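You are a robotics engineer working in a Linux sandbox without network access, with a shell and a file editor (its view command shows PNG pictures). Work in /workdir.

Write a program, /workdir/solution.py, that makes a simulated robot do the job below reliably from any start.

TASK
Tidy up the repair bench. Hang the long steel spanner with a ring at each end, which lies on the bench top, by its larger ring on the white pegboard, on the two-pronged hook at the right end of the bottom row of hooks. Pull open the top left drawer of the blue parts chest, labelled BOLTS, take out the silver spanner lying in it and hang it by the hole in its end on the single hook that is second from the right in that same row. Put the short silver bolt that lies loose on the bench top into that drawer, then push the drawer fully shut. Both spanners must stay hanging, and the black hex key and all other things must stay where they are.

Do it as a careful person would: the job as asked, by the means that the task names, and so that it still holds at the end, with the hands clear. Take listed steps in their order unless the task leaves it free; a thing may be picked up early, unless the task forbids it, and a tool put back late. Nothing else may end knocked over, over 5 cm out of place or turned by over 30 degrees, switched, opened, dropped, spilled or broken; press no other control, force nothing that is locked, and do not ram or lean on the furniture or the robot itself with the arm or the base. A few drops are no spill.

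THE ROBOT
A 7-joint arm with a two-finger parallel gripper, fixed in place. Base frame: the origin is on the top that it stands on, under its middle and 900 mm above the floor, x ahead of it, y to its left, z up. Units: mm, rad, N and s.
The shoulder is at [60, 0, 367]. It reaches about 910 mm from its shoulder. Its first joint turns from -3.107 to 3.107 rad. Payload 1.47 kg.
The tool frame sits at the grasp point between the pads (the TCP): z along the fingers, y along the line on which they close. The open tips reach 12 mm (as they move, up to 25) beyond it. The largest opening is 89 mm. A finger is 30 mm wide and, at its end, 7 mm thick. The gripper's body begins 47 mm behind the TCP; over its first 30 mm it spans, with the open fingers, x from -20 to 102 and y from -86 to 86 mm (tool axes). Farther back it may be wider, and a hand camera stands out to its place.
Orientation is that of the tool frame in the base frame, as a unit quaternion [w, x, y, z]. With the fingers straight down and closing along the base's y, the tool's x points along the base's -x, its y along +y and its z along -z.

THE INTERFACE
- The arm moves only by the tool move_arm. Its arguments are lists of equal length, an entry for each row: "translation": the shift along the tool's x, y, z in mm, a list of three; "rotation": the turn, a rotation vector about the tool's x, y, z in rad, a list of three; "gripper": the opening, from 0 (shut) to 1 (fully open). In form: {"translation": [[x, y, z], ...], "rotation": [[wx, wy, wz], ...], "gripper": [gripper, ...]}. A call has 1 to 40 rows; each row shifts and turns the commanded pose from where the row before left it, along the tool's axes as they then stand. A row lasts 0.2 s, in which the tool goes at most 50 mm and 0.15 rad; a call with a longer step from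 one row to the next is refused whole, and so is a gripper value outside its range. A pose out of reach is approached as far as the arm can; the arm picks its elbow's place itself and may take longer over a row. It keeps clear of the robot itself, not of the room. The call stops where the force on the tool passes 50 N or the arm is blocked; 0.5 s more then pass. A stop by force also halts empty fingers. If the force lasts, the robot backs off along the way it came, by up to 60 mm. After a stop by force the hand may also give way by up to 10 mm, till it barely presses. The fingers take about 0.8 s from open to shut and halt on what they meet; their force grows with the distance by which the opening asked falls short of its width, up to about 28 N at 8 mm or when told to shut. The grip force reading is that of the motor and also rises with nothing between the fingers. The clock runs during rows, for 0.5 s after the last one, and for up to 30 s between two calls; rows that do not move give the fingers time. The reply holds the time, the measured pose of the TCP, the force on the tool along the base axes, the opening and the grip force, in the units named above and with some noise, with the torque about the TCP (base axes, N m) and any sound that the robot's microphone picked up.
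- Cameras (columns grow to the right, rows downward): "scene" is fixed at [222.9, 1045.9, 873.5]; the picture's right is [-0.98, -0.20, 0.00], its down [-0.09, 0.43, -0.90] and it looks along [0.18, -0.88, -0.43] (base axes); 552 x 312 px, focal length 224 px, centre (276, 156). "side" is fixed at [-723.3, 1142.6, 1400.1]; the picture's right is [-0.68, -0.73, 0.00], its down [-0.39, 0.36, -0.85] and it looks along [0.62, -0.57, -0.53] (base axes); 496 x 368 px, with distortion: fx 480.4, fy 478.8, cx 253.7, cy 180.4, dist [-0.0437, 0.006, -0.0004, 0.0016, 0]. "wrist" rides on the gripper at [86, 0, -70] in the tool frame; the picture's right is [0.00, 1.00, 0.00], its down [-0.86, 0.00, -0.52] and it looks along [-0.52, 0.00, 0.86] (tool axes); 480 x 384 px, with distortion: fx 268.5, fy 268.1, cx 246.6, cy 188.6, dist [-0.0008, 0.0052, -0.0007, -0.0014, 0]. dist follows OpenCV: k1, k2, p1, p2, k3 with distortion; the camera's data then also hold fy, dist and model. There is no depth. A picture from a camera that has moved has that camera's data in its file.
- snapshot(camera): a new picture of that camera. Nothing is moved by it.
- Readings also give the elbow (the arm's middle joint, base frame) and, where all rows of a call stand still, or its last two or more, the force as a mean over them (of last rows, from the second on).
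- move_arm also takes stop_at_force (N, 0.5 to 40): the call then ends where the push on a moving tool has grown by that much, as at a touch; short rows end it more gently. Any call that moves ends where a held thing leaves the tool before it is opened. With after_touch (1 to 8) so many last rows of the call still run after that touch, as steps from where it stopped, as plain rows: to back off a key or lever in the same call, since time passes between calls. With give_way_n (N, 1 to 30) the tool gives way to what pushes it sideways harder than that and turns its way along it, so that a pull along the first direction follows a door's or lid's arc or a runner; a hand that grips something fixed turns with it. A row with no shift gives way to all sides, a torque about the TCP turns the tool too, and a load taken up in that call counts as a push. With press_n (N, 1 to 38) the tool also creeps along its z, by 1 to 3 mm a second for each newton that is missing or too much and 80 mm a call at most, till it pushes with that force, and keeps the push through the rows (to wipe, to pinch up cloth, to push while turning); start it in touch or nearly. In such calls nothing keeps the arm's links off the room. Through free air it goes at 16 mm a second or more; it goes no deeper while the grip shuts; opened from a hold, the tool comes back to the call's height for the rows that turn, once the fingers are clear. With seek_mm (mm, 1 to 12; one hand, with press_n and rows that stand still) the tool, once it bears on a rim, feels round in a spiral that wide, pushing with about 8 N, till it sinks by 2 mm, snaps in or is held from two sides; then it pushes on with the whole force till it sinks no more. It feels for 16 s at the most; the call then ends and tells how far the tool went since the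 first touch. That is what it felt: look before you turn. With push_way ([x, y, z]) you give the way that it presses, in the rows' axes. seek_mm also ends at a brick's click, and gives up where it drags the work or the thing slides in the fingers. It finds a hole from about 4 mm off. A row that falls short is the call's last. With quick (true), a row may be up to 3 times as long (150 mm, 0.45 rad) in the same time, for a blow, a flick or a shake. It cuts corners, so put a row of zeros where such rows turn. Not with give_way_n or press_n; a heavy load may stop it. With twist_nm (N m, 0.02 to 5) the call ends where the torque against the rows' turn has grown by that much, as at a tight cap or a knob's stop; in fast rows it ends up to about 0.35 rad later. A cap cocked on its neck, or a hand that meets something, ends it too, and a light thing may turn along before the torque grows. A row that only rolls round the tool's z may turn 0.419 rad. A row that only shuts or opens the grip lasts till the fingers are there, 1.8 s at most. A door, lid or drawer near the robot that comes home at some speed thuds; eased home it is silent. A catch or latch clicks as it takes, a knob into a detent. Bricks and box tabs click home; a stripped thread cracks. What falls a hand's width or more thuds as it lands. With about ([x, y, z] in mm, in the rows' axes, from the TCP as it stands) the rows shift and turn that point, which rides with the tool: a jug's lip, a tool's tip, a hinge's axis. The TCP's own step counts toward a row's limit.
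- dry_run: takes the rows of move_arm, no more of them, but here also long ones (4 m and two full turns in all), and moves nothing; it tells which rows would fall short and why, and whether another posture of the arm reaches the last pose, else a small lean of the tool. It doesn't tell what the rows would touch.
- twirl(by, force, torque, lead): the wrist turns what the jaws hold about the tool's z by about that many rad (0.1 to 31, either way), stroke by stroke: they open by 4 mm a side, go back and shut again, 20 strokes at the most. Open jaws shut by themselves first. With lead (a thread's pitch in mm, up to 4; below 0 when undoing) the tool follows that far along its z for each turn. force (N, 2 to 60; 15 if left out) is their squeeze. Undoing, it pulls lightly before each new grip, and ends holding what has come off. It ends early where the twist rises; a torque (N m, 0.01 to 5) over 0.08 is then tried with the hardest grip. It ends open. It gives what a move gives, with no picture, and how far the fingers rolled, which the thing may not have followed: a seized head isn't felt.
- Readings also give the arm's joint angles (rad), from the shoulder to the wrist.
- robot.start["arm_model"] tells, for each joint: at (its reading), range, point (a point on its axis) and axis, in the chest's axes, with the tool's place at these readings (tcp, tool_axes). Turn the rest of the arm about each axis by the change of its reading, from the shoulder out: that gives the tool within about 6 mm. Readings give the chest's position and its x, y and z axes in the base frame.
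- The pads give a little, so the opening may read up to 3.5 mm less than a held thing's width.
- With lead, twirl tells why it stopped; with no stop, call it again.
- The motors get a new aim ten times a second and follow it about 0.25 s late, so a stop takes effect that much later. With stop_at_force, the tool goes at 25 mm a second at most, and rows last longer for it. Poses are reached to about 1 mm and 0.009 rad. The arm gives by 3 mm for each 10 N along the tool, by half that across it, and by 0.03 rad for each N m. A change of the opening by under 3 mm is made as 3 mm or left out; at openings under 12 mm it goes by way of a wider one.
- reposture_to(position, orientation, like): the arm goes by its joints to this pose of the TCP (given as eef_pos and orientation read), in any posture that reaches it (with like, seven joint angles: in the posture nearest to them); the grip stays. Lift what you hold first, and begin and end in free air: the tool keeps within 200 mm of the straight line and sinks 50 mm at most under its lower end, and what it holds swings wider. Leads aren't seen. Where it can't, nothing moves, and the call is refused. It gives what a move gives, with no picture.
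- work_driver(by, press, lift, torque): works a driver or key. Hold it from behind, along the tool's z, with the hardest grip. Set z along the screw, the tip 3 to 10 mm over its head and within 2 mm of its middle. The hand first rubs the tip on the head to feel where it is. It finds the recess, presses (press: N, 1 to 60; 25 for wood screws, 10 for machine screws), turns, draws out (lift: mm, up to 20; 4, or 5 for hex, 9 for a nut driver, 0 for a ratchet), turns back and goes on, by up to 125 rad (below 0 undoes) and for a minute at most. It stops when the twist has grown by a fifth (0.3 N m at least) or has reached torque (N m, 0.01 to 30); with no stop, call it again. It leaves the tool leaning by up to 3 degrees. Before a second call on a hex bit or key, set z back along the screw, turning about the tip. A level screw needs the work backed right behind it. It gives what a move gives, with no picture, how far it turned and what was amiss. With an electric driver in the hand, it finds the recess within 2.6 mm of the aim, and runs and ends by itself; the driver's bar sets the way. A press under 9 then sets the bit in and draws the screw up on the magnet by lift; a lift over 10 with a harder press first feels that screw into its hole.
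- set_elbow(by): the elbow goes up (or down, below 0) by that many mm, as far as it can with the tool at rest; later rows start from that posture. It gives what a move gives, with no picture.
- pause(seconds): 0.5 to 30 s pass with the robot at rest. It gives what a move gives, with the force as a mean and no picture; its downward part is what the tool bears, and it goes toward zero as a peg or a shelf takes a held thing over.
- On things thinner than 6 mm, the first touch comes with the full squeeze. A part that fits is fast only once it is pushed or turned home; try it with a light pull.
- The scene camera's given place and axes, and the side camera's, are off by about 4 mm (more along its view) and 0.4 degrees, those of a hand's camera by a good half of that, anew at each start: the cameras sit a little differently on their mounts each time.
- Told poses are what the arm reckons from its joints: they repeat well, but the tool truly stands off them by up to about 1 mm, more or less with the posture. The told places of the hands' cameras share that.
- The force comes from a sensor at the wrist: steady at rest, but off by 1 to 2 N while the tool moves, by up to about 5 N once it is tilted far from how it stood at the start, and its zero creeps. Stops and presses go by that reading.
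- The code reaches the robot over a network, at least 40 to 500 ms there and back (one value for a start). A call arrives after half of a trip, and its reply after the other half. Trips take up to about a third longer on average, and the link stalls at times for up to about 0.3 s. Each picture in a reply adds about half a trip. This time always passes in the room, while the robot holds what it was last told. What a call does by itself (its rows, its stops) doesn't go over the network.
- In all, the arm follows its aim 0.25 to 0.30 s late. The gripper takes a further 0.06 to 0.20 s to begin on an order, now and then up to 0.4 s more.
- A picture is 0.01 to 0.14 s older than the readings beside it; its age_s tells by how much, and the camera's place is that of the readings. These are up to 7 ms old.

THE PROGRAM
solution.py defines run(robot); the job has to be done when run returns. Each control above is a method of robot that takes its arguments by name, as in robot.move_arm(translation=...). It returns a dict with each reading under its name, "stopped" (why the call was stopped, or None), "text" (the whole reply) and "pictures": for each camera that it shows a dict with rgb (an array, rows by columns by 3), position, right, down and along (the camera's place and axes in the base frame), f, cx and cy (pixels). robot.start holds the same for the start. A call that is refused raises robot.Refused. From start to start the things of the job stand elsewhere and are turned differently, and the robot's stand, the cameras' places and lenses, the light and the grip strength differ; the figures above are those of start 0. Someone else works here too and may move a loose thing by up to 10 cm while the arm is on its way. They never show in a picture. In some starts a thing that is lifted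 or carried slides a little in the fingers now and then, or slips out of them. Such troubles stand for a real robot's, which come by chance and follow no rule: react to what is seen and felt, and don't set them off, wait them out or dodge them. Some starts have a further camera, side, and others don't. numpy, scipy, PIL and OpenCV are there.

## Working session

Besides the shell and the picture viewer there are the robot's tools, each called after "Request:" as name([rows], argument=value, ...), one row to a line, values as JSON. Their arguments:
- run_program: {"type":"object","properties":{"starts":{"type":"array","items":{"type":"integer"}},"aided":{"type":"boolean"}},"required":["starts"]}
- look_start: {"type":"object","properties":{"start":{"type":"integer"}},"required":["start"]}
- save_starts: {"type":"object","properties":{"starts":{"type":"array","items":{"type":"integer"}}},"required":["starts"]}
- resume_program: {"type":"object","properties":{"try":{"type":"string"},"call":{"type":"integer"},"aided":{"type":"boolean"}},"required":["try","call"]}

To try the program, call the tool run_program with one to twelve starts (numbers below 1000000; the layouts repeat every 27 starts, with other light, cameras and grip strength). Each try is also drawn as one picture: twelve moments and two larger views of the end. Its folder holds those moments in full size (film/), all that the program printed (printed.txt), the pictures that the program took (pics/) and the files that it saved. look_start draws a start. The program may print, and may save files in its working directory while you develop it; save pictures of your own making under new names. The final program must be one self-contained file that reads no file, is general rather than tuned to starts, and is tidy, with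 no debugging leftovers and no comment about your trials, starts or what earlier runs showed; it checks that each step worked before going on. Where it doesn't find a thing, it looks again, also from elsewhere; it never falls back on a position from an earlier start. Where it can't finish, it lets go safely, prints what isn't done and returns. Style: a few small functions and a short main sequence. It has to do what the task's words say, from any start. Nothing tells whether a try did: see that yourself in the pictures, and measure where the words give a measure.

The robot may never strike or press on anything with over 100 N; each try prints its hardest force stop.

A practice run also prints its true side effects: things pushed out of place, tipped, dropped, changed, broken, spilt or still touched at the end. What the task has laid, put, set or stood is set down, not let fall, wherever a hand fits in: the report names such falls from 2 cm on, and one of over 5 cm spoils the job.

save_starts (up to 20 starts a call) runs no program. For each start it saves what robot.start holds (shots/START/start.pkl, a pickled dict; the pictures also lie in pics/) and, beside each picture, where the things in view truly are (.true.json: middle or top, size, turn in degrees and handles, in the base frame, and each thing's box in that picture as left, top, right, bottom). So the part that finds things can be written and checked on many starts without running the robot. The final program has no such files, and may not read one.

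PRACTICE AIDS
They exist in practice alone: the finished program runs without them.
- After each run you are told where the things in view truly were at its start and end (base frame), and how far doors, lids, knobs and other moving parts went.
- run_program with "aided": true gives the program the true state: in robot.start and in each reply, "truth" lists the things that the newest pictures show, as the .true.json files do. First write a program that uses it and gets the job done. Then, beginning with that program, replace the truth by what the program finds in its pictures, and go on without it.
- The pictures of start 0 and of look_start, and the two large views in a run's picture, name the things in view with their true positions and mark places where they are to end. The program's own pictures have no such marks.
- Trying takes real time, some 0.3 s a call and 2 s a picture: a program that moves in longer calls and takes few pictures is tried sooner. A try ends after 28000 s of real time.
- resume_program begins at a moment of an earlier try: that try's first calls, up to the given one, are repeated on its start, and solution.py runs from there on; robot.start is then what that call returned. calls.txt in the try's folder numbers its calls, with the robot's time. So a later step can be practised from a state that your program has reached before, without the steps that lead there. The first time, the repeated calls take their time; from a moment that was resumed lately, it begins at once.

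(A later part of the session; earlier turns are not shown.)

```bash
cd /workdir && cat dev/p_task.py; cat dev/z_log.py
```

```text
# ---------------------------------------------------------------- finding, taking and setting down

# Places to look from: the point looked at, the camera's distance, and the surface that is searched.
OVER_BENCH = [((-113, -150, 0), 480, BENCH_TOP), ((-60, -260, 0), 380, BENCH_TOP), ((-60, -70, 0), 380, BENCH_TOP),
              ((-400, -130, 0), 480, BENCH_TOP), ((220, -170, 0), 420, BENCH_TOP)]
OVER_CHEST = [((150, 50, 358), 300, CHEST_TOP)]
OVER_DRAWER = [((104, -75, 278), 260, DRAWER_FLOOR), ((104, -45, 278), 290, DRAWER_FLOOR)]


def look_at(bot, point, distance):
    """Bring the hand's camera over a point, with the fingers out of its way."""
    tools = [frame(point, 0.36 * way - UP, way) for way in COMPASS]
    bot.travel([[moved(tool, -tool[:3, :3] @ ((86, 0, -70) + distance * unit((-0.38, 0, 0.92))))] for tool in tools])
    if not bot.thing and bot.opening < 80:
        bot.grip(89)


def find_bench(bot):
    """Set the robot's frame to that of the parts chest."""
    pictures = list(bot.robot.start["pictures"].values())

    def fit(origin, spread, trials):
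        bot.origin, score = refine([View(picture, np.eye(4)) for picture in pictures], chest_outline, origin, spread, trials)
        return score > 0.22

    for _ in range(3):
        if fit(locate_bench(pictures), (150, 45, 0, 0, 0, 0.13), 8000):
            bot.go(moved(bot.pose, IN * min(0, -60 - bot.pose[1, 3])))
            look_at(bot, *OVER_BENCH[0][:2])
            pictures.append(bot.picture())
            if fit(bot.origin, (25, 25, 0, 0, 0, 0.07), 3000):
                return
        else:
            bot.move(moved(bot.pose, 30 * bot.pose[:3, 0]), force=5)
            pictures.append(bot.picture())
    raise Failed("the bench and the parts chest were not found")


def search(bot, thing, lookouts, misses=()):
    """Where the thing lies, and a view of it; `misses` are poses at which a closer look did not show it."""
    for point, distance, surface in lookouts:
        with contextlib.suppress(Failed):
            look_at(bot, point, distance)
        view = bot.view()
        for rough, likeness in candidates(view, thing, surface, 4):
            if surface is BENCH_TOP and (likeness < 0.8 or box_distance(place(rough, thing.middle), ROOM[1:3]) < -25):
                continue
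            for pose, score in either_way(view, thing, rough, 7):
                if score - 0.15 * sum(apart(pose, miss) < 15 for miss in misses) > 0.45:
                    return pose, view
    raise Failed(f"the {thing.name} was not found")


def head_for(bot, grips):
    """Bring the hand over the best of the grips that the arm can carry out, and return that one."""
    grips = sorted(grips, key=lambda grip: -grip.merit)
    return grips[bot.travel([[backed(g.tool, 130), g.tool, *g.onward] for g in grips], [3 * g.merit for g in grips])]


def see_again(bot, thing, pose, near):
    pose, score = fit_thing(bot.view(), thing, pose, near)
    if score < 0.35:
        raise Failed(f"the {thing.name} does not show where it was")
    return pose


def straddle(bot, thing, pose, grip):
    """Bring the open fingers down beside the thing, looking on the way."""
    offset, view = np.linalg.inv(pose) @ grip.tool, bot.view()
    seen, score = either_way(view, thing, pose, 6)[0] if grip.end is None else fit_thing(view, thing, pose, 6)
    if score < 0.5 or seen[:3, 0] @ pose[:3, 0] < 0:
        raise Failed(f"the {thing.name} does not lie as it seemed to")
    bot.way_out = [backed(seen @ offset, 130)]
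    bot.grip(grip.opening)
    bot.go(backed(seen @ offset, 110), backed(seen @ offset, 35), step=15, force=8)
    tool = (see_again(bot, thing, seen, 4) if grip.end is None else seen) @ offset
    if bot.touch(tool, tool[:3, 2], 4) < -4:
        raise Failed(f"a finger landed on something beside the {thing.name}")
    bot.move(moved(bot.pose, 0.9 * UP))


def close_on(bot, thing, width, held):
    opening = bot.asked
    bot.grip(0)
    if abs(bot.opening - width) > 4.5:
        bot.grip(opening)
        raise Failed(f"the fingers missed the {thing.name}")
    bot.thing, bot.held, bot.taken = thing, held, held


def plan_grips(bot, thing, pose, view, tried):
    """The ways to take the thing, best far from the tool poses `tried`, and the edge to which a spanner is to go."""
    cluttered, boxes = clutter(view, thing, pose), bot.boxes[1:] if pose[2, 3] < CHEST[2] else ROOM[2:]
    edge = CHEST_EDGE if bot.drawer > 10 or pose[2, 3] > CHEST[2] else free_edge(thing, pose, cluttered, bot.origin)
    grips = []
    for grip in drawer_grips(thing, pose) if in_drawer(pose) else open_grips(thing, pose, cluttered, bot.origin, boxes):
        merit = grip.merit - sum(max(0, 30 - np.linalg.norm((grip.tool - tool)[:2, 3])) for tool in tried)
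        if grip.end is None and not in_drawer(pose):
            grips.append(grip._replace(merit=merit - 35))
        if grip.end is not None or thing is not BOLT:
            onward = (way_to_edge(thing, np.linalg.inv(grip.tool) @ pose, grip.tool, edge) if grip.end is None
                      else [grip.end, backed(grip.end, 130)])
            path, hand = np.array([grip.tool, *onward]), hand_points(grip.width)
            if in_drawer(pose) or min(path_gap(path, hand, boxes), path_gap(bot.origin @ path, hand, STAND)) > 2:
                grips.append(grip._replace(merit=merit, onward=onward))
    return grips, edge


def pick_up(bot, thing, lookouts):
    """Find the thing and take it by its sides; a bolt in the drawer is left there.

    Return the edge for a spanner, and whether the arm can go straight on to it.
    """
    misses, tried = [], []
    for _ in range(8):
        pose, view = search(bot, thing, lookouts, misses)
        if in_drawer(pose) and thing is BOLT:
            return None
        grips, edge = plan_grips(bot, thing, pose, view, tried)
        try:
            grip = head_for(bot, grips)
            tried.append(grip.tool)
            straddle(bot, thing, pose, grip)
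        except Failed as trouble:
            print(f"Trouble: {trouble}")
            misses.append(pose)
        else:
            if grip.end is None:
                close_on(bot, thing, grip.width, np.linalg.inv(grip.tool) @ pose)
                return edge, bool(grip.onward)
            bot.move(*sweep(bot.pose, grip), force=10 if grip.width else 20, opening=grip.width)
            bot.way_out = [backed(bot.pose, 130)]
            if grip.width:
                bot.grip(bot.opening + 5)
        bot.back_out()
    raise Failed(f"the {thing.name} could not be taken")


def let_down(bot, tool):
    """Lower what the hand holds till it rests, at about that tool pose, and let it go."""
    if bot.touch(tool, tool[:3, 2], 4) < -30:
        raise Failed(f"the {bot.thing.name} met something on its way down")
    bot.release(bot.opening + 12)


def lay_at_edge(bot, edge, straight):
    """Lay the spanner down with its ring end standing out over the edge, and return its pose."""
    if not straight:
        first, *rest = way_to_edge(bot.thing, bot.held, bot.pose, edge)[-5:]
        bot.travel([[moved(first, 80 * UP), first, *rest]])
    *path, above, away = way_to_edge(bot.thing, bot.held, bot.pose, edge)
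    bot.way_out = []
    bot.go(*path, step=25)
    tool = moved(path[-1], -7 * UP)
    pose, bot.way_out = tool @ bot.held, [above, away]
    let_down(bot, tool)
    return pose


def take_deeply(bot, thing, pose, edge, wanted):
    """Take the end that stands out over the edge with the whole pads, leaning about as `wanted`."""
    leans = wanted + np.array([0, 0.1, -0.1, 0.2, 0.4])
    lean = leans[bot.travel([deep_grip(pose, edge, lean) for lean in leans], -300 * np.abs(leans - wanted))]
    away, above, *_ = deep_grip(pose, edge, lean)
    bot.way_out = [above, away]
    bot.go(above, step=25, opening=thing.width + 14)
    pose = see_again(bot, thing, pose, 5)
    *_, near, tool = deep_grip(pose, edge, lean)
    if not (bot.move(near, step=15, force=8) and bot.move(tool, step=3, force=4)) and apart(bot.pose, tool) > 8:
        raise Failed(f"a finger landed on something beside the {thing.name}")
    close_on(bot, thing, thing.width, np.linalg.inv(bot.pose) @ pose)
    bot.back_out(gently=False)


def set_down(bot, spots, boxes):
    """Lay what the hand holds at one of the spots (a point and a yaw)."""
    grips = [Grip(0, bot.thing.lying(*spot) @ np.linalg.inv(bot.held), round(bot.opening) + 12) for spot in spots]
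    tool = head_for(bot, roomy(grips, boxes, 3, 12)).tool
    bot.way_out = [backed(tool, 130)]
    let_down(bot, tool)
    bot.back_out()


# ---------------------------------------------------------------- hanging

def upright(position, pitch=0, swing=0, tilt=0):
    """A spanner with its ring at the top. The ring's axis is raised by `pitch`; the shank is swung to the right round
    that axis and then lowered by `tilt`."""
    pose = frame(position, UP * np.sin(pitch) - IN * np.cos(pitch), UP)
    pose[:3, :3] = pose[:3, :3] @ Rotation.from_euler("ZY", (swing, -tilt)).as_matrix()
    return pose


def threading(hook, bend, side, swing, tilt):
    """The poses that take a ring down over the tip of the prong on that side, round its bend and along it."""
    bend, steep, swing = bend + 1.25 * side * hook.spread * RIGHT, np.arctan2(TIP[2], -TIP[1]), side * swing
    return [upright(bend + 1.7 * TIP, steep, swing, tilt), upright(bend + 0.5 * TIP, steep, swing, tilt),
            upright(bend + (0, 0.7, 1.2), 0.6, swing), upright(bend + 5 * PRONG, 0.3, swing),
            upright(bend + 6 * PRONG, 0.25), upright(bend + hook.depth * PRONG, 0.06)]


def stations(hook, side, swing, aside):
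    """A pose low in front of the pegboard, then the poses from which the hook is looked at on both sides of the ring."""
    middle = upright(hook.bend + TIP - 55 * IN, 0, side * swing)
    return [upright(hook.bend - (side * aside, 120, 240), 1.1, side * swing)] + [
        middle @ moved(np.eye(4), (15, way * (50 + hook.spread), 0)) for way in (side, -side)]


def carrying(bot, poses, step):
    """The tool poses that take the held spanner through the poses, in steps of `step` mm at its ring."""
    poses = [bot.pose @ bot.held, *poses]
    return [pose @ np.linalg.inv(bot.held) for a, b in zip(poses, poses[1:]) for pose in between(a, b, step, step / 70)]


def see_hold(bot):
    """See how the spanner sits in the fingers, in which it may have slid or tipped; return that view."""
    picture, fits = bot.picture(), []
    along = bot.taken[0, 3] * RIGHT
    pieces, between_pads = bot.thing.pieces + along, bot.taken @ moved(np.eye(4), -along)
    for sunk, tipped, doubt in ((1, 0.03, 0), (12, 0.03, 0.15), (1, 0.9, 0.17)):
        pose, score = refine([View(picture, bot.tool)], lambda *_: pieces[pieces[:, 0, 0] > 16], between_pads,
                             (10, 1.5, sunk, 0.04, tipped, 0.04))
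        fits.append((score - doubt, pose @ moved(np.eye(4), along)))
    score, held = max(fits, key=lambda fit: fit[0])
    if score < 0.35:
        raise Failed(f"the {bot.thing.name} does not show in the fingers as it should")
    bot.held = held
    return View(picture, bot.origin)


def see_hook(views, hook, bend, near):
    spread = (near, near, min(near, 6), 0, 0, 0.02)
    pose, score = refine(views, functools.partial(hook_outline, hook=hook), moved(np.eye(4), bend), spread, 3000)
    if score < 0.33:
        raise Failed("the hook does not show")
    return pose[:3, 3]


def aim_at_hook(bot, hook):
    """Look at the hook and the held ring from both sides, then from over the tip; return the ring's way onto the hook."""
    side = np.sign(np.linalg.inv(bot.origin)[0, 3] - hook.bend[0])
    ways = sorted(itertools.product((0, 0.5, 0.95, -0.5), hook.tilts, (0, 150)), key=lambda way: abs(way[0]) + 10 * way[1])
    options = [stations(hook, side, swing, aside) + threading(hook, hook.bend, side, swing, tilt) for swing, tilt, aside in ways]
    *way, aside = ways[bot.travel(options @ np.linalg.inv(bot.held), [-10 * abs(way[0]) - 100 * way[1] for way in ways])]
    views = []
    for station in stations(hook, side, way[0], aside)[1:]:
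        bot.go(station @ np.linalg.inv(bot.held), step=20)
        views.append(see_hold(bot))
    bend = see_hook(views, hook, hook.bend, 14)
    over = threading(hook, bend, side, *way)[0]
    bot.way_out = carrying(bot, [moved(over, -40 * IN)], 8)[::-1]
    bot.go(*carrying(bot, [moved(over, -40 * IN), over], 8))
    views.append(see_hold(bot))
    return threading(hook, see_hook(views, hook, bend, 3), side, *way)


def thread(bot, poses, force):
    path = carrying(bot, poses, 2)
    bot.way_out = path[::-1] + bot.way_out
    if not bot.move(*path, force=force) or apart(bot.pose, path[-1]) > 4:
        raise Failed(f"the {bot.thing.name} caught on the hook")


def lower_onto_hook(bot, thing, poses):
    """Thread the ring on, lower it till the hook bears it, and let it go. A touch on the prong tells its true height."""
    bend = poses[1][:3, 3] - 0.5 * TIP
    down = [moved(poses[1], -share * TIP) for share in np.arange(0, 1.5, 0.02)]
    resting = down[np.argmax(gaps(down, circle(0, thing.hole, -thing.rest), [(bend, bend + 30 * IN)]) < ROD)]
    thread(bot, [poses[0], moved(resting, 7 * unit(TIP))], 4)
    bot.touch(resting @ np.linalg.inv(bot.held), -unit(TIP), 2.5)
    bot.held = np.linalg.inv(bot.pose) @ resting
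    thread(bot, poses[2:], 7)
    if bot.move(moved(bot.pose, -UP * (thing.hole + 4)), step=1, force=3):
        raise Failed(f"the hook does not bear the {thing.name}")
    bot.release(36)


def hangs(bot, thing, ring, tool):
    """Whether the spanner shows, from one of a few places in front of that tool pose, on the prong that has `ring`."""
    for side in (0, 40, -40):
        bot.go(moved(tool, (side, -110, 0)), opening=89)
        expected = upright(ring - UP * (thing.hole - 2))
        if refine([bot.view()], lambda *_: thing.pieces, expected, (6, 6, 30, 0.25, 0.1, 0.1), 3000)[1] > 0.35:
            return True
    return False


def take_spanner(bot, thing, hook, lookouts):
    """Get a firm hold on a spanner. For a far hook the hand leans back more, which gains reach."""
    edge, straight = pick_up(bot, thing, lookouts)
    try:
        pose = lay_at_edge(bot, edge, straight)
    except Failed:
        recover(bot, afresh=True)
        raise
    far = np.linalg.norm(place(bot.origin, hook.bend) - bot.arm.points[0]) > 680
    take_deeply(bot, thing, pose, edge, -0.62 if far else -0.42)


def hang(bot, thing, hook, lookouts):
    if not bot.thing:
        take_spanner(bot, thing, hook, lookouts)
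    poses = aim_at_hook(bot, hook)
    try:
        lower_onto_hook(bot, thing, poses)
    except Failed as trouble:
        if bot.thing:
            raise
        print(f"Trouble: {trouble}")
    bot.way_out = [moved(bot.pose, -60 * IN)]
    bot.back_out()
    if not hangs(bot, thing, poses[-1][:3, 3], poses[-1] @ np.linalg.inv(bot.held)):
        raise Failed(f"the {thing.name} does not show on its hook")


# ---------------------------------------------------------------- the drawer

def knob_grip(out):
    """The tool pose that holds the knob, slantwise from above, when the drawer is so far out."""
    return frame(KNOB + (0, -8.5 - out, 6), IN * np.sin(0.7) - UP * np.cos(0.7), -IN)


def see_drawer(bot):
    """See how far the drawer is out. While it is shut, the chest's corner shows and gives the chest's place closely."""
    start = bot.pose
    for side, near in ((0, 20), (-40, 20), (40, 20), (0, TRAVEL)):
        bot.go(moved(start, side * RIGHT), opening=89)
        picture = bot.picture()
        if bot.drawer < 10:
            origin, score = refine([View(picture, np.eye(4))], corner_outline, bot.origin, (12, 12, 3, 0, 0, 0.03), 3000)
            if score < 0.45:
                continue
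            bot.origin = origin
        pose, score = refine([View(picture, bot.origin)], drawer_outline, moved(np.eye(4), -bot.drawer * IN), (3, near, 0, 0, 0, 0))
        if score > 0.3 and -4 < -pose[1, 3] < TRAVEL + 8:
            bot.drawer = -pose[1, 3]
            return
    raise Failed("the drawer's front does not show")


def slide_drawer(bot, goal):
    """Take the knob, and pull or push the drawer to the end of its travel."""
    bot.travel([[backed(knob_grip(bot.drawer), 100), knob_grip(bot.drawer), knob_grip(goal), backed(knob_grip(goal), 100)]],
               boxes=ROOM)
    see_drawer(bot)
    grip, way = knob_grip(bot.drawer), -IN if goal else IN
    bot.go(backed(grip, 35), opening=45)
    bot.way_out = [backed(grip, 100)]
    bot.move(grip, step=10, force=8)
    bot.grip(0)
    end, home = moved(bot.pose, (bot.drawer - goal) * IN), False
    for beyond, step, force in ((-8, 15, 38), (14, 2, 12), (14, 2, 25), (14, 2, 38)):
        if abs(bot.opening - KNOB_WIDTH) < 4 and not home:
            stopped = not bot.move(moved(end, beyond * way), step=step, force=force)
            bot.drawer = goal + (end - bot.pose)[1, 3]
            home = stopped and (bot.pose - end)[:3, 3] @ way > -3
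    bot.way_out = [backed(bot.pose, 100)]
    bot.grip(45)
    bot.back_out()
    see_drawer(bot)
    if not home or abs(bot.drawer - goal) > 5:
        raise Failed(f"the drawer is {bot.drawer:.0f} mm out")


def stow_bolt(bot):
    if not bot.thing:
        pick_up(bot, BOLT, OVER_BENCH + OVER_DRAWER + OVER_CHEST)
    if bot.thing:
        points = DRAWER_MOUTH + np.outer((0, -12, 12), IN)
        set_down(bot, itertools.product(points, np.radians(range(0, 360, 30))), DRAWER_WALLS)
    search(bot, BOLT, OVER_DRAWER)


# ---------------------------------------------------------------- the job

def put_aside(bot):
    """Lay what the hand holds on the widest bare patch of the bench."""
    look_at(bot, *OVER_BENCH[0][:2])
    view, xs, ys = bot.view(), np.arange(-400, 200, 4.0), np.arange(-380, 60, 4.0)
    rgb = flat_map(view, cv2.GaussianBlur(view.rgb, (0, 0), 1), 0, xs, ys)
    tint, points = rgb / (rgb.sum(-1, keepdims=True) + 30), np.dstack(np.meshgrid(xs, ys, [0]))
    wood = np.abs(tint - np.median(tint[tint[..., 0] > 0.4], axis=0)).sum(-1) < 0.1
    free = ndimage.distance_transform_edt(np.pad(wood & (box_distance(points + KNOB * UP, bot.boxes) > 0), 1))[1:-1, 1:-1]
    point = points.reshape(-1, 3)[free.argmax()]
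    set_down(bot, [(point, yaw) for yaw in np.radians(range(0, 360, 30))], bot.boxes[1:])


def recover(bot, afresh):
    """Get back to free air, without the thing if that holds the hand back; to begin `afresh`, also empty the hand."""
    with contextlib.suppress(Failed, bot.robot.Refused):
        try:
            bot.back_out()
        except Failed:
            bot.way_out = []
            bot.release(bot.opening + 12)
            bot.move(backed(bot.pose, 100), step=25, force=15)
        if afresh and bot.thing:
            put_aside(bot)


def persist(bot, step):
    """Try a step several times, now and then with a new grip; tell whether it worked."""
    for attempt in range(1, 10):
        try:
            step()
            return True
        except (Failed, bot.robot.Refused) as trouble:
            print(f"Trouble: {trouble}")
        recover(bot, afresh=attempt % 3 == 0)
    return False


def run(robot):
    bot = Bot(robot)
    steps = {"find the bench": lambda: find_bench(bot),
             "hang the ring spanner": lambda: hang(bot, RING_SPANNER, DOUBLE_HOOK, OVER_BENCH + OVER_CHEST),
             "open the drawer": lambda: slide_drawer(bot, TRAVEL),
             "hang the silver spanner": lambda: hang(bot, SILVER_SPANNER, SINGLE_HOOK, OVER_DRAWER + OVER_CHEST + OVER_BENCH),
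             "put the bolt into the drawer": lambda: stow_bolt(bot),
             "shut the drawer": lambda: slide_drawer(bot, 0)}
    for number, step in enumerate(steps.values()):
        if not persist(bot, step):
            print("Not done: " + "; ".join(list(steps)[number:]))
            return
    print("The bench is tidy.")


# ======== development only
import pickle, sys, time
np.set_printoptions(precision=1, suppress=True, linewidth=200)
_S = {"views": [], "fits": [], "calls": [], "holds": []}
def LOG(*a):
    with open("dbg.txt", "a") as f: print(*a, file=f)
def _who(d=2):
    f = sys._getframe(d); names = []
    while f and len(names) < 3:
        if f.f_code.co_name not in ("w", "<lambda>", "persist", "run", "_run", "<listcomp>", "picture", "view", "fit_thing", "either_way", "_see_hold"): names.append(f.f_code.co_name)
        f = f.f_back
    return "<".join(names[:2])
def _pp(T): return f"{T[:3,3]} yaw {np.degrees(yaw_of(T)):.1f}"
_refine = refine
def refine(views, outline, pose, spread, trials=1500):
    P, s = _refine(views, outline, pose, spread, trials)
    D = np.linalg.inv(pose) @ P
    LOG(f"   FIT#{len(_S['fits'])}", _who(), f"score {s:.2f}", "at", _pp(P), "d", D[:3, 3], np.degrees(Rotation.from_matrix(D[:3, :3]).as_rotvec()))
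    _S["fits"].append((_who(), s, [(np.uint8(v.rgb), v.project(place(P, outline(v, pose)))) for v in views[-3:]]))
    return P, s
_cand = candidates
def candidates(view, thing, surface, count):
    c = _cand(view, thing, surface, count)
    LOG("   CAND", thing.name, *[f"| {_pp(p)} {s:.2f}" for p, s in c[:3]])
    return c
class _R:
    def __init__(s, r): s.r, s.start, s.Refused, s.n, s.bot = r, r.start, r.Refused, 0, None
    def __getattr__(s, name):
        def w(**k):
            try: r = getattr(s.r, name)(**k)
            except s.Refused as e:
                LOG("REFUSED", name, str(e)[:150], np.round(k.get("like", 0), 2).tolist()); raise
            s.n += 1; b = s.bot
            if s.n > 520: raise RuntimeError("too many calls")
            if name == "snapshot":
                _S["views"].append((s.n, _who(), b.origin, b.tool, b.lens, r))
                for t in r.get("truth", []):
                    if t["name"] in ("19 mm ring spanner", "spanner", "axle bolt"):
                        LOG("     truth", t["name"], place(np.linalg.inv(b.origin), t["centre"]), round(t["yaw"] - np.degrees(yaw_of(b.origin))), t.get("tilt"))
                return r
            _S['calls'].append((s.n, name, _who(), k, {a: v for a, v in r.items() if a not in ('pictures', 'truth')}, b.origin, b.drawer, b.thing and b.thing.name, b.held))
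            extra = [f"{a}: {str(v)[:90]}" for a, v in r.items() if "reach" in a or "sound" in a or "heard" in a]
            q = np.round(r["joint angles"], 1).tolist()
            LOG(s.n, f"{r['time_s']:.0f}s", _who(), len(k["translation"]) if name == "move_arm" else "R", place(np.linalg.inv(b.origin), r["eef_pos"]),
                "F", b.origin[:3, :3].T @ r["contact_force"], "op", r["opening"], r["finger_force"], q if name != "move_arm" else "", (r["stopped"] or "")[:75], *extra)
            return r
        return w
_see_hold = see_hold
def see_hold(bot):
    v = _see_hold(bot); r = _S["views"][-1][5]
    t = [t for t in r.get("truth", []) if t["name"] == {"ring spanner": "19 mm ring spanner", "silver spanner": "spanner"}[bot.thing.name]]
    mid = place(bot.tool @ bot.held, bot.thing.middle)
    LOG("   HOLD ring in tool", bot.held[:3, 3], "pitch %.1f" % np.degrees(np.arcsin(bot.held[2, 0])), *[f"true-believed (tool) {bot.tool[:3, :3].T @ (x['centre'] - mid)}" for x in t])
    return v
_touch = Bot.touch
def _t(self, pose, way, force):
    r = _touch(self, pose, way, force); LOG("   TOUCH", _who(), "%.1f" % r); return r
Bot.touch = _t
_init = Bot.__init__
def _i(self, robot):
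    robot.bot = self; _init(self, robot)
Bot.__init__ = _i
_print = print
def print(*a, **k):
    _print(*a, **k)
    if "file" not in k: LOG("PRINT", *a)
_run = run
def run(robot):
    r = _R(robot); _S['start'] = robot.start
    try: _run(r)
    finally:
        pickle.dump(_S, open("log.pkl", "wb")); LOG("cpu", time.process_time())
```

```bash
cd /workdir && cat dev/t_flip2.py dev/util.py dev/ed.py build.sh; ls runs | tail -70; cat dev/sf.py
```

```text
import sys,glob,pickle; sys.path.insert(0,'/workdir')
from final import *
np.set_printoptions(precision=2,suppress=True,linewidth=200)
def views(globs,name='19 mm ring spanner',thing=RING_SPANNER):
    for run in sorted(sum((glob.glob('/workdir/runs/'+a) for a in globs),[])):
        try: S=pickle.load(open(run+'/log.pkl','rb'))
        except Exception: continue
        seen=set()
        for n,who,origin,tool,lens,r in S['views']:
            t=[t for t in r.get('truth',[]) if t['name']==name]
            if not t or not who.startswith(('search','straddle','see_again')): continue
            t=t[0]; c=place(np.linalg.inv(origin),t['centre'])
            if min(abs(c[2]-thing.rest-h) for h in (0,278,358))>2: continue
            pic=dict(r['pictures']['wrist']); pic['position']=pic['position']+tool[:3,:3]@lens
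            v=View(pic,origin); P=thing.lying(c-thing.rest*UP,np.radians(t['yaw']-90)-yaw_of(origin))
            uv=v.project(place(P,[[0,0,0],2*thing.middle])); vis=((uv>8)&(uv<(472,376))).all(1)
            key=(who[:6],tuple(np.round(c/20)),tuple(np.round(v.eye/40)))
            if key in seen: continue
            seen.add(key); yield run.split('/')[-1],n,who,v,P,vis
if __name__=='__main__':
  thing=RING_SPANNER
  for run,n,who,v,P,vis in views(sys.argv[1:]):
    if who.startswith('see_again') and 'deeply' not in who: continue
    if not vis.any(): continue
    fits=[fit_thing(v,thing,s,6) for s in (P,P@frame(2*thing.middle,UP,-RIGHT))]
    col=np.abs(warmth(v)); k=[v.sample(col,place(f[0],[thing.rim])).mean() for f in fits]
    m=(k[1]-.2*fits[1][1])-(k[0]-.2*fits[0][1])
    print(run,n,who[:9],vis.astype(int),'d %.0f'%np.linalg.norm(v.eye-place(P,thing.middle)),'s %.2f %.2f'%(fits[0][1],fits[1][1]),'rim %.3f'%(k[1]-k[0]),'m %.3f'%m,'WRONG'*bool(m<0))
import numpy as np, cv2, pickle, sys
sys.path.insert(0,'/workdir')
from mont import mont
np.set_printoptions(precision=2,suppress=True,linewidth=160)
def load(run):
    B,log=pickle.load(open(f'/workdir/runs/{run}/log.pkl','rb'))
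    return B,[(t,r['pictures'][c]) for t,c,r in log]
def KD(p): return np.array([[p['f'],0,p['cx']],[0,p.get('fy',p['f']),p['cy']],[0,0,1.]]),np.array(p.get('dist',np.zeros(5)),float)
def camR(p):
    U,_,V=np.linalg.svd(np.array([p['right'],p['down'],p['along']])); return U@V
def proj(p,B,X):
    X=np.atleast_2d(X)@B[:3,:3].T+B[:3,3]; C=(X-p['position'])@camR(p).T
    K,D=KD(p); return cv2.projectPoints(C,np.zeros(3),np.zeros(3),K,D)[0][:,0]
def ray(p,B,uv):
    K,D=KD(p); n=cv2.undistortPoints(np.array([[uv]],float),K,D)[0,0]
    d=camR(p).T@np.r_[n,1]; return B[:3,:3].T@(p['position']-B[:3,3]),B[:3,:3].T@d/np.linalg.norm(d)
def tri(B,obs):
    A=np.zeros((3,3));b=np.zeros(3)
    for p,uv in obs:
        o,d=ray(p,B,uv); M=np.eye(3)-np.outer(d,d); A+=M;b+=M@o
    X=np.linalg.solve(A,b); return X,[np.round(proj(p,B,X)[0]-uv,1).tolist() for p,uv in obs]
def onplane(p,B,uv,ax,val):
    o,d=ray(p,B,uv); return o+d*(val-o[ax])/d[ax]
def crop(p,c,r=40,s=6,grid=10):
    im=p['rgb'][:,:,::-1]; x0,y0=int(c[0]-r),int(c[1]-r)
    M=np.array([[s,0,-s*x0],[0,s,-s*y0]],float)
    o=cv2.warpAffine(np.ascontiguousarray(im),M,(2*r*s,2*r*s),flags=cv2.INTER_CUBIC)
    for x in range((x0//grid+1)*grid,x0+2*r,grid):
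        cv2.line(o,((x-x0)*s,0),((x-x0)*s,8),(0,0,255)); cv2.putText(o,str(x),((x-x0)*s-12,20),0,.35,(0,0,255))
    for y in range((y0//grid+1)*grid,y0+2*r,grid):
        cv2.line(o,(0,(y-y0)*s),(8,(y-y0)*s),(0,0,255)); cv2.putText(o,str(y),(9,(y-y0)*s+3),0,.35,(0,0,255))
    for x in range((x0//grid+1)*grid,x0+2*r,grid):
        for y in range((y0//grid+1)*grid,y0+2*r,grid): cv2.circle(o,((x-x0)*s,(y-y0)*s),1,(255,0,0),-1)
    return o
def ortho(p,B,o,ex,ey,w,h,s=1.0):
    gx,gy=np.meshgrid(np.arange(int(w*s))/s,np.arange(int(h*s))/s)
    X=np.array(o)+gx.reshape(-1,1)*np.array(ex)+gy.reshape(-1,1)*np.array(ey)
    uv=proj(p,B,X).astype(np.float32).reshape(gx.shape+(2,))
    return cv2.remap(np.ascontiguousarray(p['rgb'][:,:,::-1]),uv[...,0],uv[...,1],cv2.INTER_CUBIC)
import json
def start(i):
    s=pickle.load(open(f'/workdir/shots/{i}/start.pkl','rb'))
    th={}
    for c in s['pictures']:
        for t in json.load(open(f'/workdir/shots/{i}/pics/000_{c}.true.json'))['things']: th[t['name']]=t
    h=th['bottom right pegboard hook']; a=np.radians(h['yaw'])
    B=np.eye(4); B[:2,:2]=[[np.cos(a),-np.sin(a)],[np.sin(a),np.cos(a)]]; B[:2,3]=h['top'][:2]
    return s,B,th
def drawbox(im,p,B,lo,hi,s,col=(0,255,0)):
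    import itertools
    C=np.array(list(itertools.product(*zip(lo,hi))),float)
    for i in range(8):
        for j in range(i):
            if (C[i]!=C[j]).sum()==1:
                X=np.linspace(C[i],C[j],12); W=X@B[:3,:3].T+B[:3,3]
                d=(W-p['position'])@p['along']; ok=d>0.5*np.linalg.norm(W-p['position'],axis=1)
                if ok.sum()>1: cv2.polylines(im,[np.int32((proj(p,B,X[ok])+.5)*s*8-4)],False,col,1,cv2.LINE_AA,3)
def big(p,s): return cv2.resize(np.ascontiguousarray(p['rgb'][:,:,::-1]),None,fx=s,fy=s,interpolation=cv2.INTER_CUBIC)
def grid(im,o,ex,ey,s,step=10):
    h,w=im.shape[:2]
    for k in range(int(w/s/step)+1):
        cv2.putText(im,str(int(o[0]+ex*k*step)),(int(k*step*s)-10,10),0,.35,(0,0,255))
        for j in range(int(h/s/step)+1): cv2.circle(im,(int(k*step*s),int(j*step*s)),1,(255,0,0),-1)
    for j in range(int(h/s/step)+1): cv2.putText(im,str(int(o[1]+ey*j*step)),(0,int(j*step*s)+3),0,.35,(0,0,255))
    return im
def draw(view,pieces,pose,s=2,im=None,col=(0,255,0)):
    if im is None: im=cv2.resize(np.uint8(view.rgb[:,:,::-1]),None,fx=s,fy=s,interpolation=cv2.INTER_CUBIC)
    uv=view.project(pieces@pose[:3,:3].T+pose[:3,3])
    for a,b in uv: cv2.line(im,tuple(np.int32(((a+.5)*s-.5)*8)),tuple(np.int32(((b+.5)*s-.5)*8)),col,1,cv2.LINE_AA,3)
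    return im
def sub(p,old,new):
    s=open(p).read(); assert s.count(old)>=1,(p,old); open(p,'w').write(s.replace(old,new))
def block(p,a,b,new):
    s=open(p).read(); i=s.index(a); j=s.index(b,i) if b else len(s); open(p,'w').write(s[:i]+new+s[j:])
H,A,V,F,T,G,B,K,Z=['/workdir/dev/'+n+'.py' for n in 'p_head p_arm p_vis p_find p_things p_grasp p_bot p_task z_log'.split()]
cd /workdir/dev
cat p_head.py p_arm.py p_vis.py p_find.py p_things.py p_grasp.py p_bot.py p_task.py > ../final.py
if [ "$1" = final ]; then cp ../final.py ../solution.py; else cat ../final.py z_log.py > ../solution.py; fi
cd ..; python -c "import solution" && wc -l final.py
003_start1
004_start1
004_start20
005_start4
006_start26
007_start2
007_start4
007_start5
007_start9
008_start12
008_start13
008_start15
008_start17
008_start18
008_start19
008_start21
008_start22
008_start23
008_start24
008_start26
009_start0
010_start0
010_start1
011_start0
011_start1
011_start3
011_start4
012_start0
012_start2
012_start3
012_start4
013_start0
013_start1
013_start11
013_start12
013_start20
013_start21
013_start4
013_start9
014_start20
014_start21
015_start0
015_start20
015_start21
015_start9
016_start28
016_start29
016_start30
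016_start31
016_start32
016_start38
016_start39
016_start42
017_start28
018_start28
019_start43
019_start44
019_start45
019_start46
019_start47
019_start48
019_start49
019_start50
019_start51
019_start52
019_start53
019_start54
"""sf.py cols scale run:fit ... -> whole pictures with outlines (append ! for none)"""
import sys,pickle,cv2,numpy as np
cols,s=int(sys.argv[1]),float(sys.argv[2]); tiles=[]; C={}
for a in sys.argv[3:]:
    run,ks=a.split(':')
    if run not in C: C[run]=pickle.load(open(f'/workdir/runs/{run}/log.pkl','rb'))
    for k in ks.split(','):
        who,sc,vs=C[run]['fits'][int(k.rstrip('!'))]; rgb,uv=vs[-1]
        im=cv2.resize(np.ascontiguousarray(rgb[:,:,::-1]),(int(480*s),int(384*s)),interpolation=cv2.INTER_CUBIC)
        if '!' not in k:
            for p in uv.mean(1): cv2.circle(im,tuple(np.int32((p+.5)*s)),0,(0,255,0),-1)
        cv2.putText(im,f'{run} #{k} {sc:.2f}',(2,12),0,.4,(0,255,255)); tiles.append(im)
while len(tiles)%cols: tiles.append(tiles[0]*0)
cv2.imwrite('/workdir/v/a.png',np.vstack([np.hstack(tiles[i:i+cols]) for i in range(0,len(tiles),cols)]))
```

```bash
cd /workdir && grep -n "FIT#\|truth 19\|PRINT\|HOLD" runs/019_start54/dbg.txt | sed -n 1,140p | cut -c1-190
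```

```text
1:   FIT#0 __init__<_i score 1.37 at [ 1.7  0.5 -3.6] yaw -0.2 d [ 1.7  0.5 -3.6] [ 0.   0.  -0.2]
2:   FIT#1 fit<find_bench score 0.51 at [461.4 136.1   0. ] yaw -134.9 d [ 1.8 -3.3  0. ] [0.  0.  0.1]
6:     truth 19 mm ring spanner [ -28.1 -201.     3. ] 0 90
9:   FIT#2 fit<find_bench score 0.39 at [460.9 136.    0. ] yaw -134.9 d [ 0.4 -0.3  0. ] [0. 0. 0.]
11:     truth 19 mm ring spanner [ -28.6 -200.7    3. ] 0 90
15:   FIT#3 search<pick_up score 0.63 at [ -25.1 -276.     3. ] yaw -89.8 d [-3.5  4.5  0. ] [0.  0.  1.4]
16:   FIT#4 search<pick_up score 0.62 at [ -26.  -115.7    3. ] yaw 90.2 d [ 4.9 -0.2  0. ] [0.  0.  1.4]
19:     truth 19 mm ring spanner [ -28.6 -200.7    3. ] 0 90
22:   FIT#5 straddle<pick_up score 0.61 at [ -27.6 -279.4    3. ] yaw -90.0 d [ 3.3 -2.5  0. ] [ 0.   0.  -0.2]
23:   FIT#6 straddle<pick_up score 0.61 at [ -27.9 -120.4    3. ] yaw 89.8 d [-3.3  2.3  0. ] [ 0.   0.  -0.4]
26:     truth 19 mm ring spanner [  -2.6 -280.6    3. ] 1 90
29:   FIT#7 see_again<straddle score 0.06 at [ -25.2 -274.2    3. ] yaw -85.6 d [-5.2  2.5  0. ] [0.  0.  4.4]
30:PRINT Trouble: the ring spanner does not show where it was
34:     truth 19 mm ring spanner [  -2.6 -280.6    3. ] 1 90
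38:   FIT#8 search<pick_up score 0.64 at [  -1.2 -361.8    3. ] yaw -89.6 d [ 0.3 -0.9  0. ] [ 0.   0.  -0.8]
39:   FIT#9 search<pick_up score 0.63 at [  -3.2 -202.3    3. ] yaw 91.1 d [ 0.2 -0.5  0. ] [ 0.   0.  -0.1]
41:     truth 19 mm ring spanner [  -2.6 -280.6    3. ] 1 90
44:   FIT#10 straddle<pick_up score 0.63 at [  -0.8 -359.4    3. ] yaw -89.3 d [-2.5  0.4  0. ] [0.  0.  0.3]
45:   FIT#11 straddle<pick_up score 0.64 at [  -3.3 -200.9    3. ] yaw 91.1 d [2.  0.9 0. ] [0.  0.  0.6]
48:     truth 19 mm ring spanner [  -2.6 -280.6    3. ] 1 90
51:   FIT#12 see_again<straddle score 0.56 at [  -0.9 -358.9    3. ] yaw -89.1 d [-0.5 -0.1  0. ] [0.  0.  0.2]
66:     truth 19 mm ring spanner [ -30.3 -387.4    2. ] 0 91
69:   FIT#13 see_again<take_deeply score 0.53 at [ -29.6 -465.5    3. ] yaw -89.6 d [0.5 0.4 0. ] [0.  0.  0.4]
74:PRINT Trouble: the ring spanner slipped out of the fingers
78:     truth 19 mm ring spanner [ -30.9 -320.2    3. ] 0 90
82:   FIT#14 search<pick_up score 0.44 at [ -28.  -236.3    3. ] yaw 89.2 d [ 4.1 -3.8  0. ] [ 0.   0.  -2.1]
83:   FIT#15 search<pick_up score 0.45 at [ -30.3 -396.6    3. ] yaw -90.8 d [-2.9 -2.   0. ] [ 0.  0. -2.]
85:     truth 19 mm ring spanner [ -30.9 -320.2    3. ] 0 90
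89:   FIT#16 search<pick_up score 0.60 at [ -29.2 -237.6    3. ] yaw 89.8 d [ 0.8 -4.5  0. ] [ 0.   0.  -1.5]
90:   FIT#17 search<pick_up score 0.62 at [ -28.8 -395.8    3. ] yaw -89.6 d [-1.6  1.5  0. ] [ 0.   0.  -0.9]
92:     truth 19 mm ring spanner [ -30.9 -320.2    3. ] 0 90
95:   FIT#18 straddle<pick_up score 0.61 at [ -30.  -399.7    3. ] yaw -89.5 d [ 3.9 -1.2  0. ] [0.  0.  0.1]
96:   FIT#19 straddle<pick_up score 0.61 at [ -31.7 -240.1    3. ] yaw 91.0 d [-3.3  1.9  0. ] [0.  0.  0.6]
99:     truth 19 mm ring spanner [ -30.9 -320.2    3. ] 0 90
102:   FIT#20 see_again<straddle score 0.63 at [ -30.1 -399.2    3. ] yaw -89.4 d [-0.5 -0.1  0. ] [0.  0.  0.1]
116:     truth 19 mm ring spanner [ -30.3 -386.     2. ] 0 91
119:   FIT#21 see_again<take_deeply score 0.53 at [ -30.4 -464.8    3. ] yaw -90.0 d [-0.2 -0.4  0. ] [-0. -0. -0.]
130:PRINT Trouble: the ring spanner slipped out of the fingers
133:     truth 19 mm ring spanner [ -44.8 -127.8    3. ] 203 90
137:   FIT#22 search<pick_up score 0.63 at [-74.9 -52.3   3. ] yaw 113.6 d [ 1.4 -3.6  0. ] [0.  0.  0.1]
138:   FIT#23 search<pick_up score 0.61 at [ -10.6 -200.     3. ] yaw -66.4 d [0.6 3.8 0. ] [0.  0.  0.1]
140:     truth 19 mm ring spanner [ -44.8 -127.8    3. ] 203 90
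143:   FIT#24 straddle<pick_up score 0.69 at [ -14.1 -202.4    3. ] yaw -67.6 d [ 0.9 -4.1  0. ] [ 0.   0.  -1.1]
144:   FIT#25 straddle<pick_up score 0.70 at [-74.  -54.2   3. ] yaw 112.0 d [-0.  -0.2  0. ] [ 0.   0.  -1.5]
145:PRINT Trouble: the ring spanner does not lie as it seemed to
147:     truth 19 mm ring spanner [ -44.8 -127.8    3. ] 203 90
151:   FIT#26 search<pick_up score 0.65 at [-75.  -51.8   3. ] yaw 113.4 d [ 4.6 -2.7  0. ] [ 0.   0.  -0.1]
152:   FIT#27 search<pick_up score 0.63 at [ -11.8 -199.6    3. ] yaw -66.9 d [-2.9  1.9  0. ] [ 0.   0.  -0.3]
154:     truth 19 mm ring spanner [ -44.8 -127.8    3. ] 203 90
157:   FIT#28 straddle<pick_up score 0.71 at [-73.8 -54.1   3. ] yaw 112.0 d [-2.7 -0.2  0. ] [ 0.   0.  -1.4]
158:   FIT#29 straddle<pick_up score 0.71 at [ -13.9 -202.6    3. ] yaw -67.7 d [ 3.7 -3.7  0. ] [ 0.  0. -1.]
161:     truth 19 mm ring spanner [ -44.8 -127.8    3. ] 203 90
164:   FIT#30 see_again<straddle score 0.71 at [-74.7 -55.4   3. ] yaw 112.4 d [-0.8  1.3  0. ] [0.  0.  0.4]
171:PRINT Trouble: the ring spanner slipped out of the fingers
174:     truth 19 mm ring spanner [ -46.2 -127.8    3. ] 203 90
178:   FIT#31 search<pick_up score 0.61 at [-76.  -52.1   3. ] yaw 113.1 d [ 3.9 -3.5  0. ] [ 0.   0.  -0.4]
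179:   FIT#32 search<pick_up score 0.59 at [ -13.1 -199.8    3. ] yaw -66.8 d [-2.4  2.4  0. ] [ 0.   0.  -0.2]
181:     truth 19 mm ring spanner [ -46.2 -127.8    3. ] 203 90
184:   FIT#33 straddle<pick_up score 0.70 at [ -15.5 -203.1    3. ] yaw -68.0 d [ 2.1 -3.5  0. ] [ 0.   0.  -1.2]
185:   FIT#34 straddle<pick_up score 0.73 at [-74.6 -54.4   3. ] yaw 111.6 d [-1.1 -0.7  0. ] [ 0.   0.  -1.5]
186:PRINT Trouble: the ring spanner does not lie as it seemed to
188:     truth 19 mm ring spanner [ -46.2 -127.8    3. ] 203 90
192:   FIT#35 search<pick_up score 0.62 at [-74.9 -52.1   3. ] yaw 113.1 d [ 3.4 -4.4  0. ] [ 0.   0.  -0.3]
193:   FIT#36 search<pick_up score 0.60 at [ -14.6 -202.9    3. ] yaw -68.1 d [-0.1 -0.1  0. ] [ 0.   0.  -1.6]
195:     truth 19 mm ring spanner [ -46.2 -127.8    3. ] 203 90
198:   FIT#37 straddle<pick_up score 0.60 at [ -15.4 -203.6    3. ] yaw -67.9 d [ 0.3 -1.   0. ] [0.  0.  0.2]
199:   FIT#38 straddle<pick_up score 0.61 at [-74.9 -54.4   3. ] yaw 111.8 d [1.3 0.7 0. ] [ 0.  0. -0.]
200:PRINT Trouble: the ring spanner does not lie as it seemed to
202:     truth 19 mm ring spanner [ -46.2 -127.8    3. ] 203 90
206:   FIT#39 search<pick_up score 0.63 at [-75.5 -51.9   3. ] yaw 112.9 d [ 3.9 -3.9  0. ] [ 0.   0.  -0.6]
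207:   FIT#40 search<pick_up score 0.60 at [ -12.9 -199.8    3. ] yaw -66.9 d [-2.2  2.6  0. ] [ 0.   0.  -0.4]
209:     truth 19 mm ring spanner [ -46.2 -127.8    3. ] 203 90
212:   FIT#41 straddle<pick_up score 0.71 at [-75.  -54.3   3. ] yaw 111.7 d [-2.4  0.4  0. ] [ 0.   0.  -1.2]
213:   FIT#42 straddle<pick_up score 0.70 at [ -15.9 -203.1    3. ] yaw -68.0 d [ 3.5 -3.7  0. ] [ 0.   0.  -0.8]
214:PRINT Trouble: the ring spanner does not lie as it seemed to
216:     truth 19 mm ring spanner [ -46.2 -127.8    3. ] 203 90
220:   FIT#43 search<pick_up score 0.63 at [-75.7 -51.9   3. ] yaw 113.0 d [ 3.9 -3.8  0. ] [ 0.   0.  -0.4]
221:   FIT#44 search<pick_up score 0.59 at [ -13.4 -199.4    3. ] yaw -67.0 d [-2.9  2.3  0. ] [ 0.   0.  -0.5]
223:     truth 19 mm ring spanner [ -46.2 -127.8    3. ] 203 90
226:   FIT#45 straddle<pick_up score 0.72 at [-74.7 -54.6   3. ] yaw 111.7 d [-2.8  0.1  0. ] [ 0.   0.  -1.3]
227:   FIT#46 straddle<pick_up score 0.71 at [ -15.4 -203.2    3. ] yaw -67.9 d [ 3.8 -3.8  0. ] [ 0.   0.  -0.9]
230:     truth 19 mm ring spanner [ -46.2 -127.8    3. ] 203 90
233:   FIT#47 see_again<straddle score 0.72 at [-76.6 -55.7   3. ] yaw 112.6 d [-0.3  2.2  0. ] [0.  0.  0.9]
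240:PRINT Trouble: the ring spanner slipped out of the fingers
243:     truth 19 mm ring spanner [ -40.7 -214.1    3. ] 201 90
247:   FIT#48 search<pick_up score 0.64 at [ -11.8 -288.6    3. ] yaw -70.1 d [-1.6  0.4  0. ] [ 0.  0. -1.]
248:   FIT#49 search<pick_up score 0.65 at [ -67.  -137.2    3. ] yaw 110.8 d [ 3.8 -3.   0. ] [ 0.   0.  -0.2]
251:     truth 19 mm ring spanner [ -40.7 -214.1    3. ] 201 90
254:   FIT#50 straddle<pick_up score 0.70 at [ -13.1 -290.9    3. ] yaw -70.4 d [ 1.7 -2.   0. ] [ 0.   0.  -0.3]
255:   FIT#51 straddle<pick_up score 0.70 at [ -65.9 -139.2    3. ] yaw 109.3 d [-0. -0.  0.] [ 0.   0.  -0.7]
258:     truth 19 mm ring spanner [ -40.7 -214.1    3. ] 201 90
261:   FIT#52 see_again<straddle score 0.65 at [ -12.  -291.8    3. ] yaw -69.7 d [1.2 0.7 0. ] [0.  0.  0.7]
278:     truth 19 mm ring spanner [ -30.3 -381.7    2. ] 180 89
281:   FIT#53 see_again<take_deeply score 0.46 at [ -29. -460.    3.] yaw -89.3 d [-5.  1.  0.] [ 0.  -0.   0.7]
286:PRINT Trouble: the ring spanner slipped out of the fingers
290:     truth 19 mm ring spanner [ -32.4 -376.8    2. ] 184 89
295:     truth 19 mm ring spanner [ -32.4 -376.8    2. ] 184 89
299:   FIT#54 search<pick_up score 0.61 at [ -36.7 -292.6    3. ] yaw 93.6 d [ 1.9 -2.6  0. ] [ 0.   0.  -0.1]
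300:   FIT#55 search<pick_up score 0.58 at [ -27.1 -451.9    3. ] yaw -86.5 d [-1.3  1.9  0. ] [ 0.   0.  -0.2]
302:     truth 19 mm ring spanner [ -32.4 -376.8    2. ] 184 89
305:   FIT#56 straddle<pick_up score 0.59 at [ -25.9 -454.9    3. ] yaw -86.1 d [3. 1. 0.] [0.  0.  0.4]
306:   FIT#57 straddle<pick_up score 0.60 at [ -35.3 -295.8    3. ] yaw 93.1 d [-2.6 -1.2  0. ] [ 0.   0.  -0.4]
309:     truth 19 mm ring spanner [ -32.4 -376.8    2. ] 184 89
312:   FIT#58 see_again<straddle score 0.56 at [ -26.7 -454.2    3. ] yaw -85.7 d [-0.7 -0.7  0. ] [0.  0.  0.3]
326:     truth 19 mm ring spanner [ -31.  -386.7    2. ] 180 89
329:   FIT#59 see_again<take_deeply score 0.47 at [ -31.2 -464.7    3. ] yaw -90.2 d [-0.3 -1.2  0. ] [ 0.  -0.  -0.2]
343:     truth 19 mm ring spanner [-24.7  56.  678. ] 0 175
346:   FIT#60 see_hold<see_hold score 1.11 at [ 3.8  0.  11. ] yaw -0.5 d [ 1.4  0.4 -1.3] [-2.5  2.2  0.2]
347:   FIT#61 see_hold<see_hold score 1.20 at [ 1.9  0.4 14.7] yaw -1.1 d [ 1.2  0.  -5.5] [-1.1 -1.3  0.7]
348:   FIT#62 see_hold<see_hold score 1.20 at [ 4.9 -0.1  9.7] yaw 0.0 d [1.9 0.6 0.3] [ 0.7  7.9 -0.4]
349:   HOLD ring in tool [35.1 -0.2 26.5] pitch 26.3 true-believed (tool) [-2.3 -0.1  6.9]
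351:     truth 19 mm ring spanner [ 96.2  56.5 676. ] 3 172
354:   FIT#63 see_hold<see_hold score 1.02 at [ 3.7 -0.5 11. ] yaw 0.7 d [ 1.3  1.  -1.3] [ 2.6  2.2 -1. ]
355:   FIT#64 see_hold<see_hold score 1.10 at [ 2.5 -0.4 13.3] yaw 0.2 d [ 1.2  0.9 -3.9] [ 0.1  1.3 -0.5]
356:   FIT#65 see_hold<see_hold score 1.11 at [ 4.5 -0.3 10.1] yaw 0.1 d [ 1.7  0.8 -0.2] [ 0.8  7.2 -0.5]
357:   HOLD ring in tool [35.1 -0.1 26.4] pitch 26.3 true-believed (tool) [-2.5  0.3  6.7]
358:   FIT#66 see_hook<aim_at_hook score 0.44 at [ 40.5 113.  721.9] yaw -0.8 d [ 3.5  1.7 -0.5] [ 0.   0.  -0.8]
360:     truth 19 mm ring spanner [ 55.2  49.5 692. ] -1 143
363:   FIT#67 see_hold<see_hold score 0.90 at [ 3.7  1.3 10.9] yaw -2.4 d [ 1.3 -0.8 -1.3] [-2.3  2.2  1.9]
364:   FIT#68 see_hold<see_hold score 0.99 at [ 2.8  0.9 12.8] yaw -1.6 d [ 1.2 -0.4 -3.4] [-3.   2.   1.2]
365:   FIT#69 see_hold<see_hold score 1.00 at [5.1 0.5 9.3] yaw -0.8 d [1.9 0.  0.8] [-2.5  8.8  0.6]
366:   HOLD ring in tool [35.  -0.  26.4] pitch 26.3 true-believed (tool) [-2.  -2.7  6.4]
367:   FIT#70 see_hook<aim_at_hook score 0.49 at [ 40.5 113.2 721.9] yaw -0.2 d [0.1 0.1 0. ] [ 0.   0.  -0.2]
377:     truth 19 mm ring spanner [ 51.1 137.2 634. ] -2 180
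380:   FIT#71 hangs<hang score 0.91 at [ 51.1 148.4 712.2] yaw 92.1 d [  1.6   3.2 -10.2] [1.9 3.9 0.1]
387:     truth 19 mm ring spanner [ 51.1 137.2 634. ] -2 180
390:   FIT#72 see_drawer<slide_drawer score 0.80 at [459.5 132.2   1. ] yaw -135.7 d [3.7 1.7 1. ] [ 0.   0.  -0.8]
391:   FIT#73 see_drawer<slide_drawer score 0.54 at [-0.4 -1.2  0. ] yaw 0.0 d [-0.4 -1.2  0. ] [0. 0. 0.]
400:     truth 19 mm ring spanner [ 45.6 136.1 633. ] -1 180
403:   FIT#74 see_drawer<slide_drawer score 0.47 at [   1.2 -121.2    0. ] yaw 0.0 d [1.2 0.  0. ] [0. 0. 0.]
408:     truth 19 mm ring spanner [ 45.6 136.1 633. ] -1 180
412:   FIT#75 search<pick_up score 0.82 at [ 29.5 -66.2 283. ] yaw -179.4 d [-0.4  0.2  0. ] [0.  0.  0.6]
413:   FIT#76 search<pick_up score 0.48 at [178.2 -68.7 283. ] yaw -2.6 d [-0.7 -2.7  0. ] [ 0.   0.  -2.6]
418:     truth 19 mm ring spanner [ 45.6 136.1 633. ] -1 180
421:   FIT#77 straddle<pick_up score 0.65 at [ 29.8 -67.1 283. ] yaw -179.4 d [-0.3  0.9  0. ] [0. 0. 0.]
436:     truth 19 mm ring spanner [ 45.6 136.1 633. ] -1 180
440:   FIT#78 search<pick_up score 0.93 at [  48.5 -102.7  283. ] yaw -132.8 d [-1.1  0.1  0. ] [ 0.   0.  -0.6]
441:   FIT#79 search<pick_up score 0.55 at [148.9   7.1 283. ] yaw 48.4 d [ 0.1 -0.7  0. ] [0.  0.  0.6]
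443:     truth 19 mm ring spanner [ 45.6 136.1 633. ] -1 180
446:   FIT#80 straddle<pick_up score 0.82 at [  48.4 -101.7  283. ] yaw -133.1 d [-0.6 -0.8  0. ] [ 0.   0.  -0.3]
```

```bash
cd /workdir && python dev/sf.py 3 1.2 '019_start54:33!,37!,48!,50!,54!,59!'
```

```text
(no output)
```

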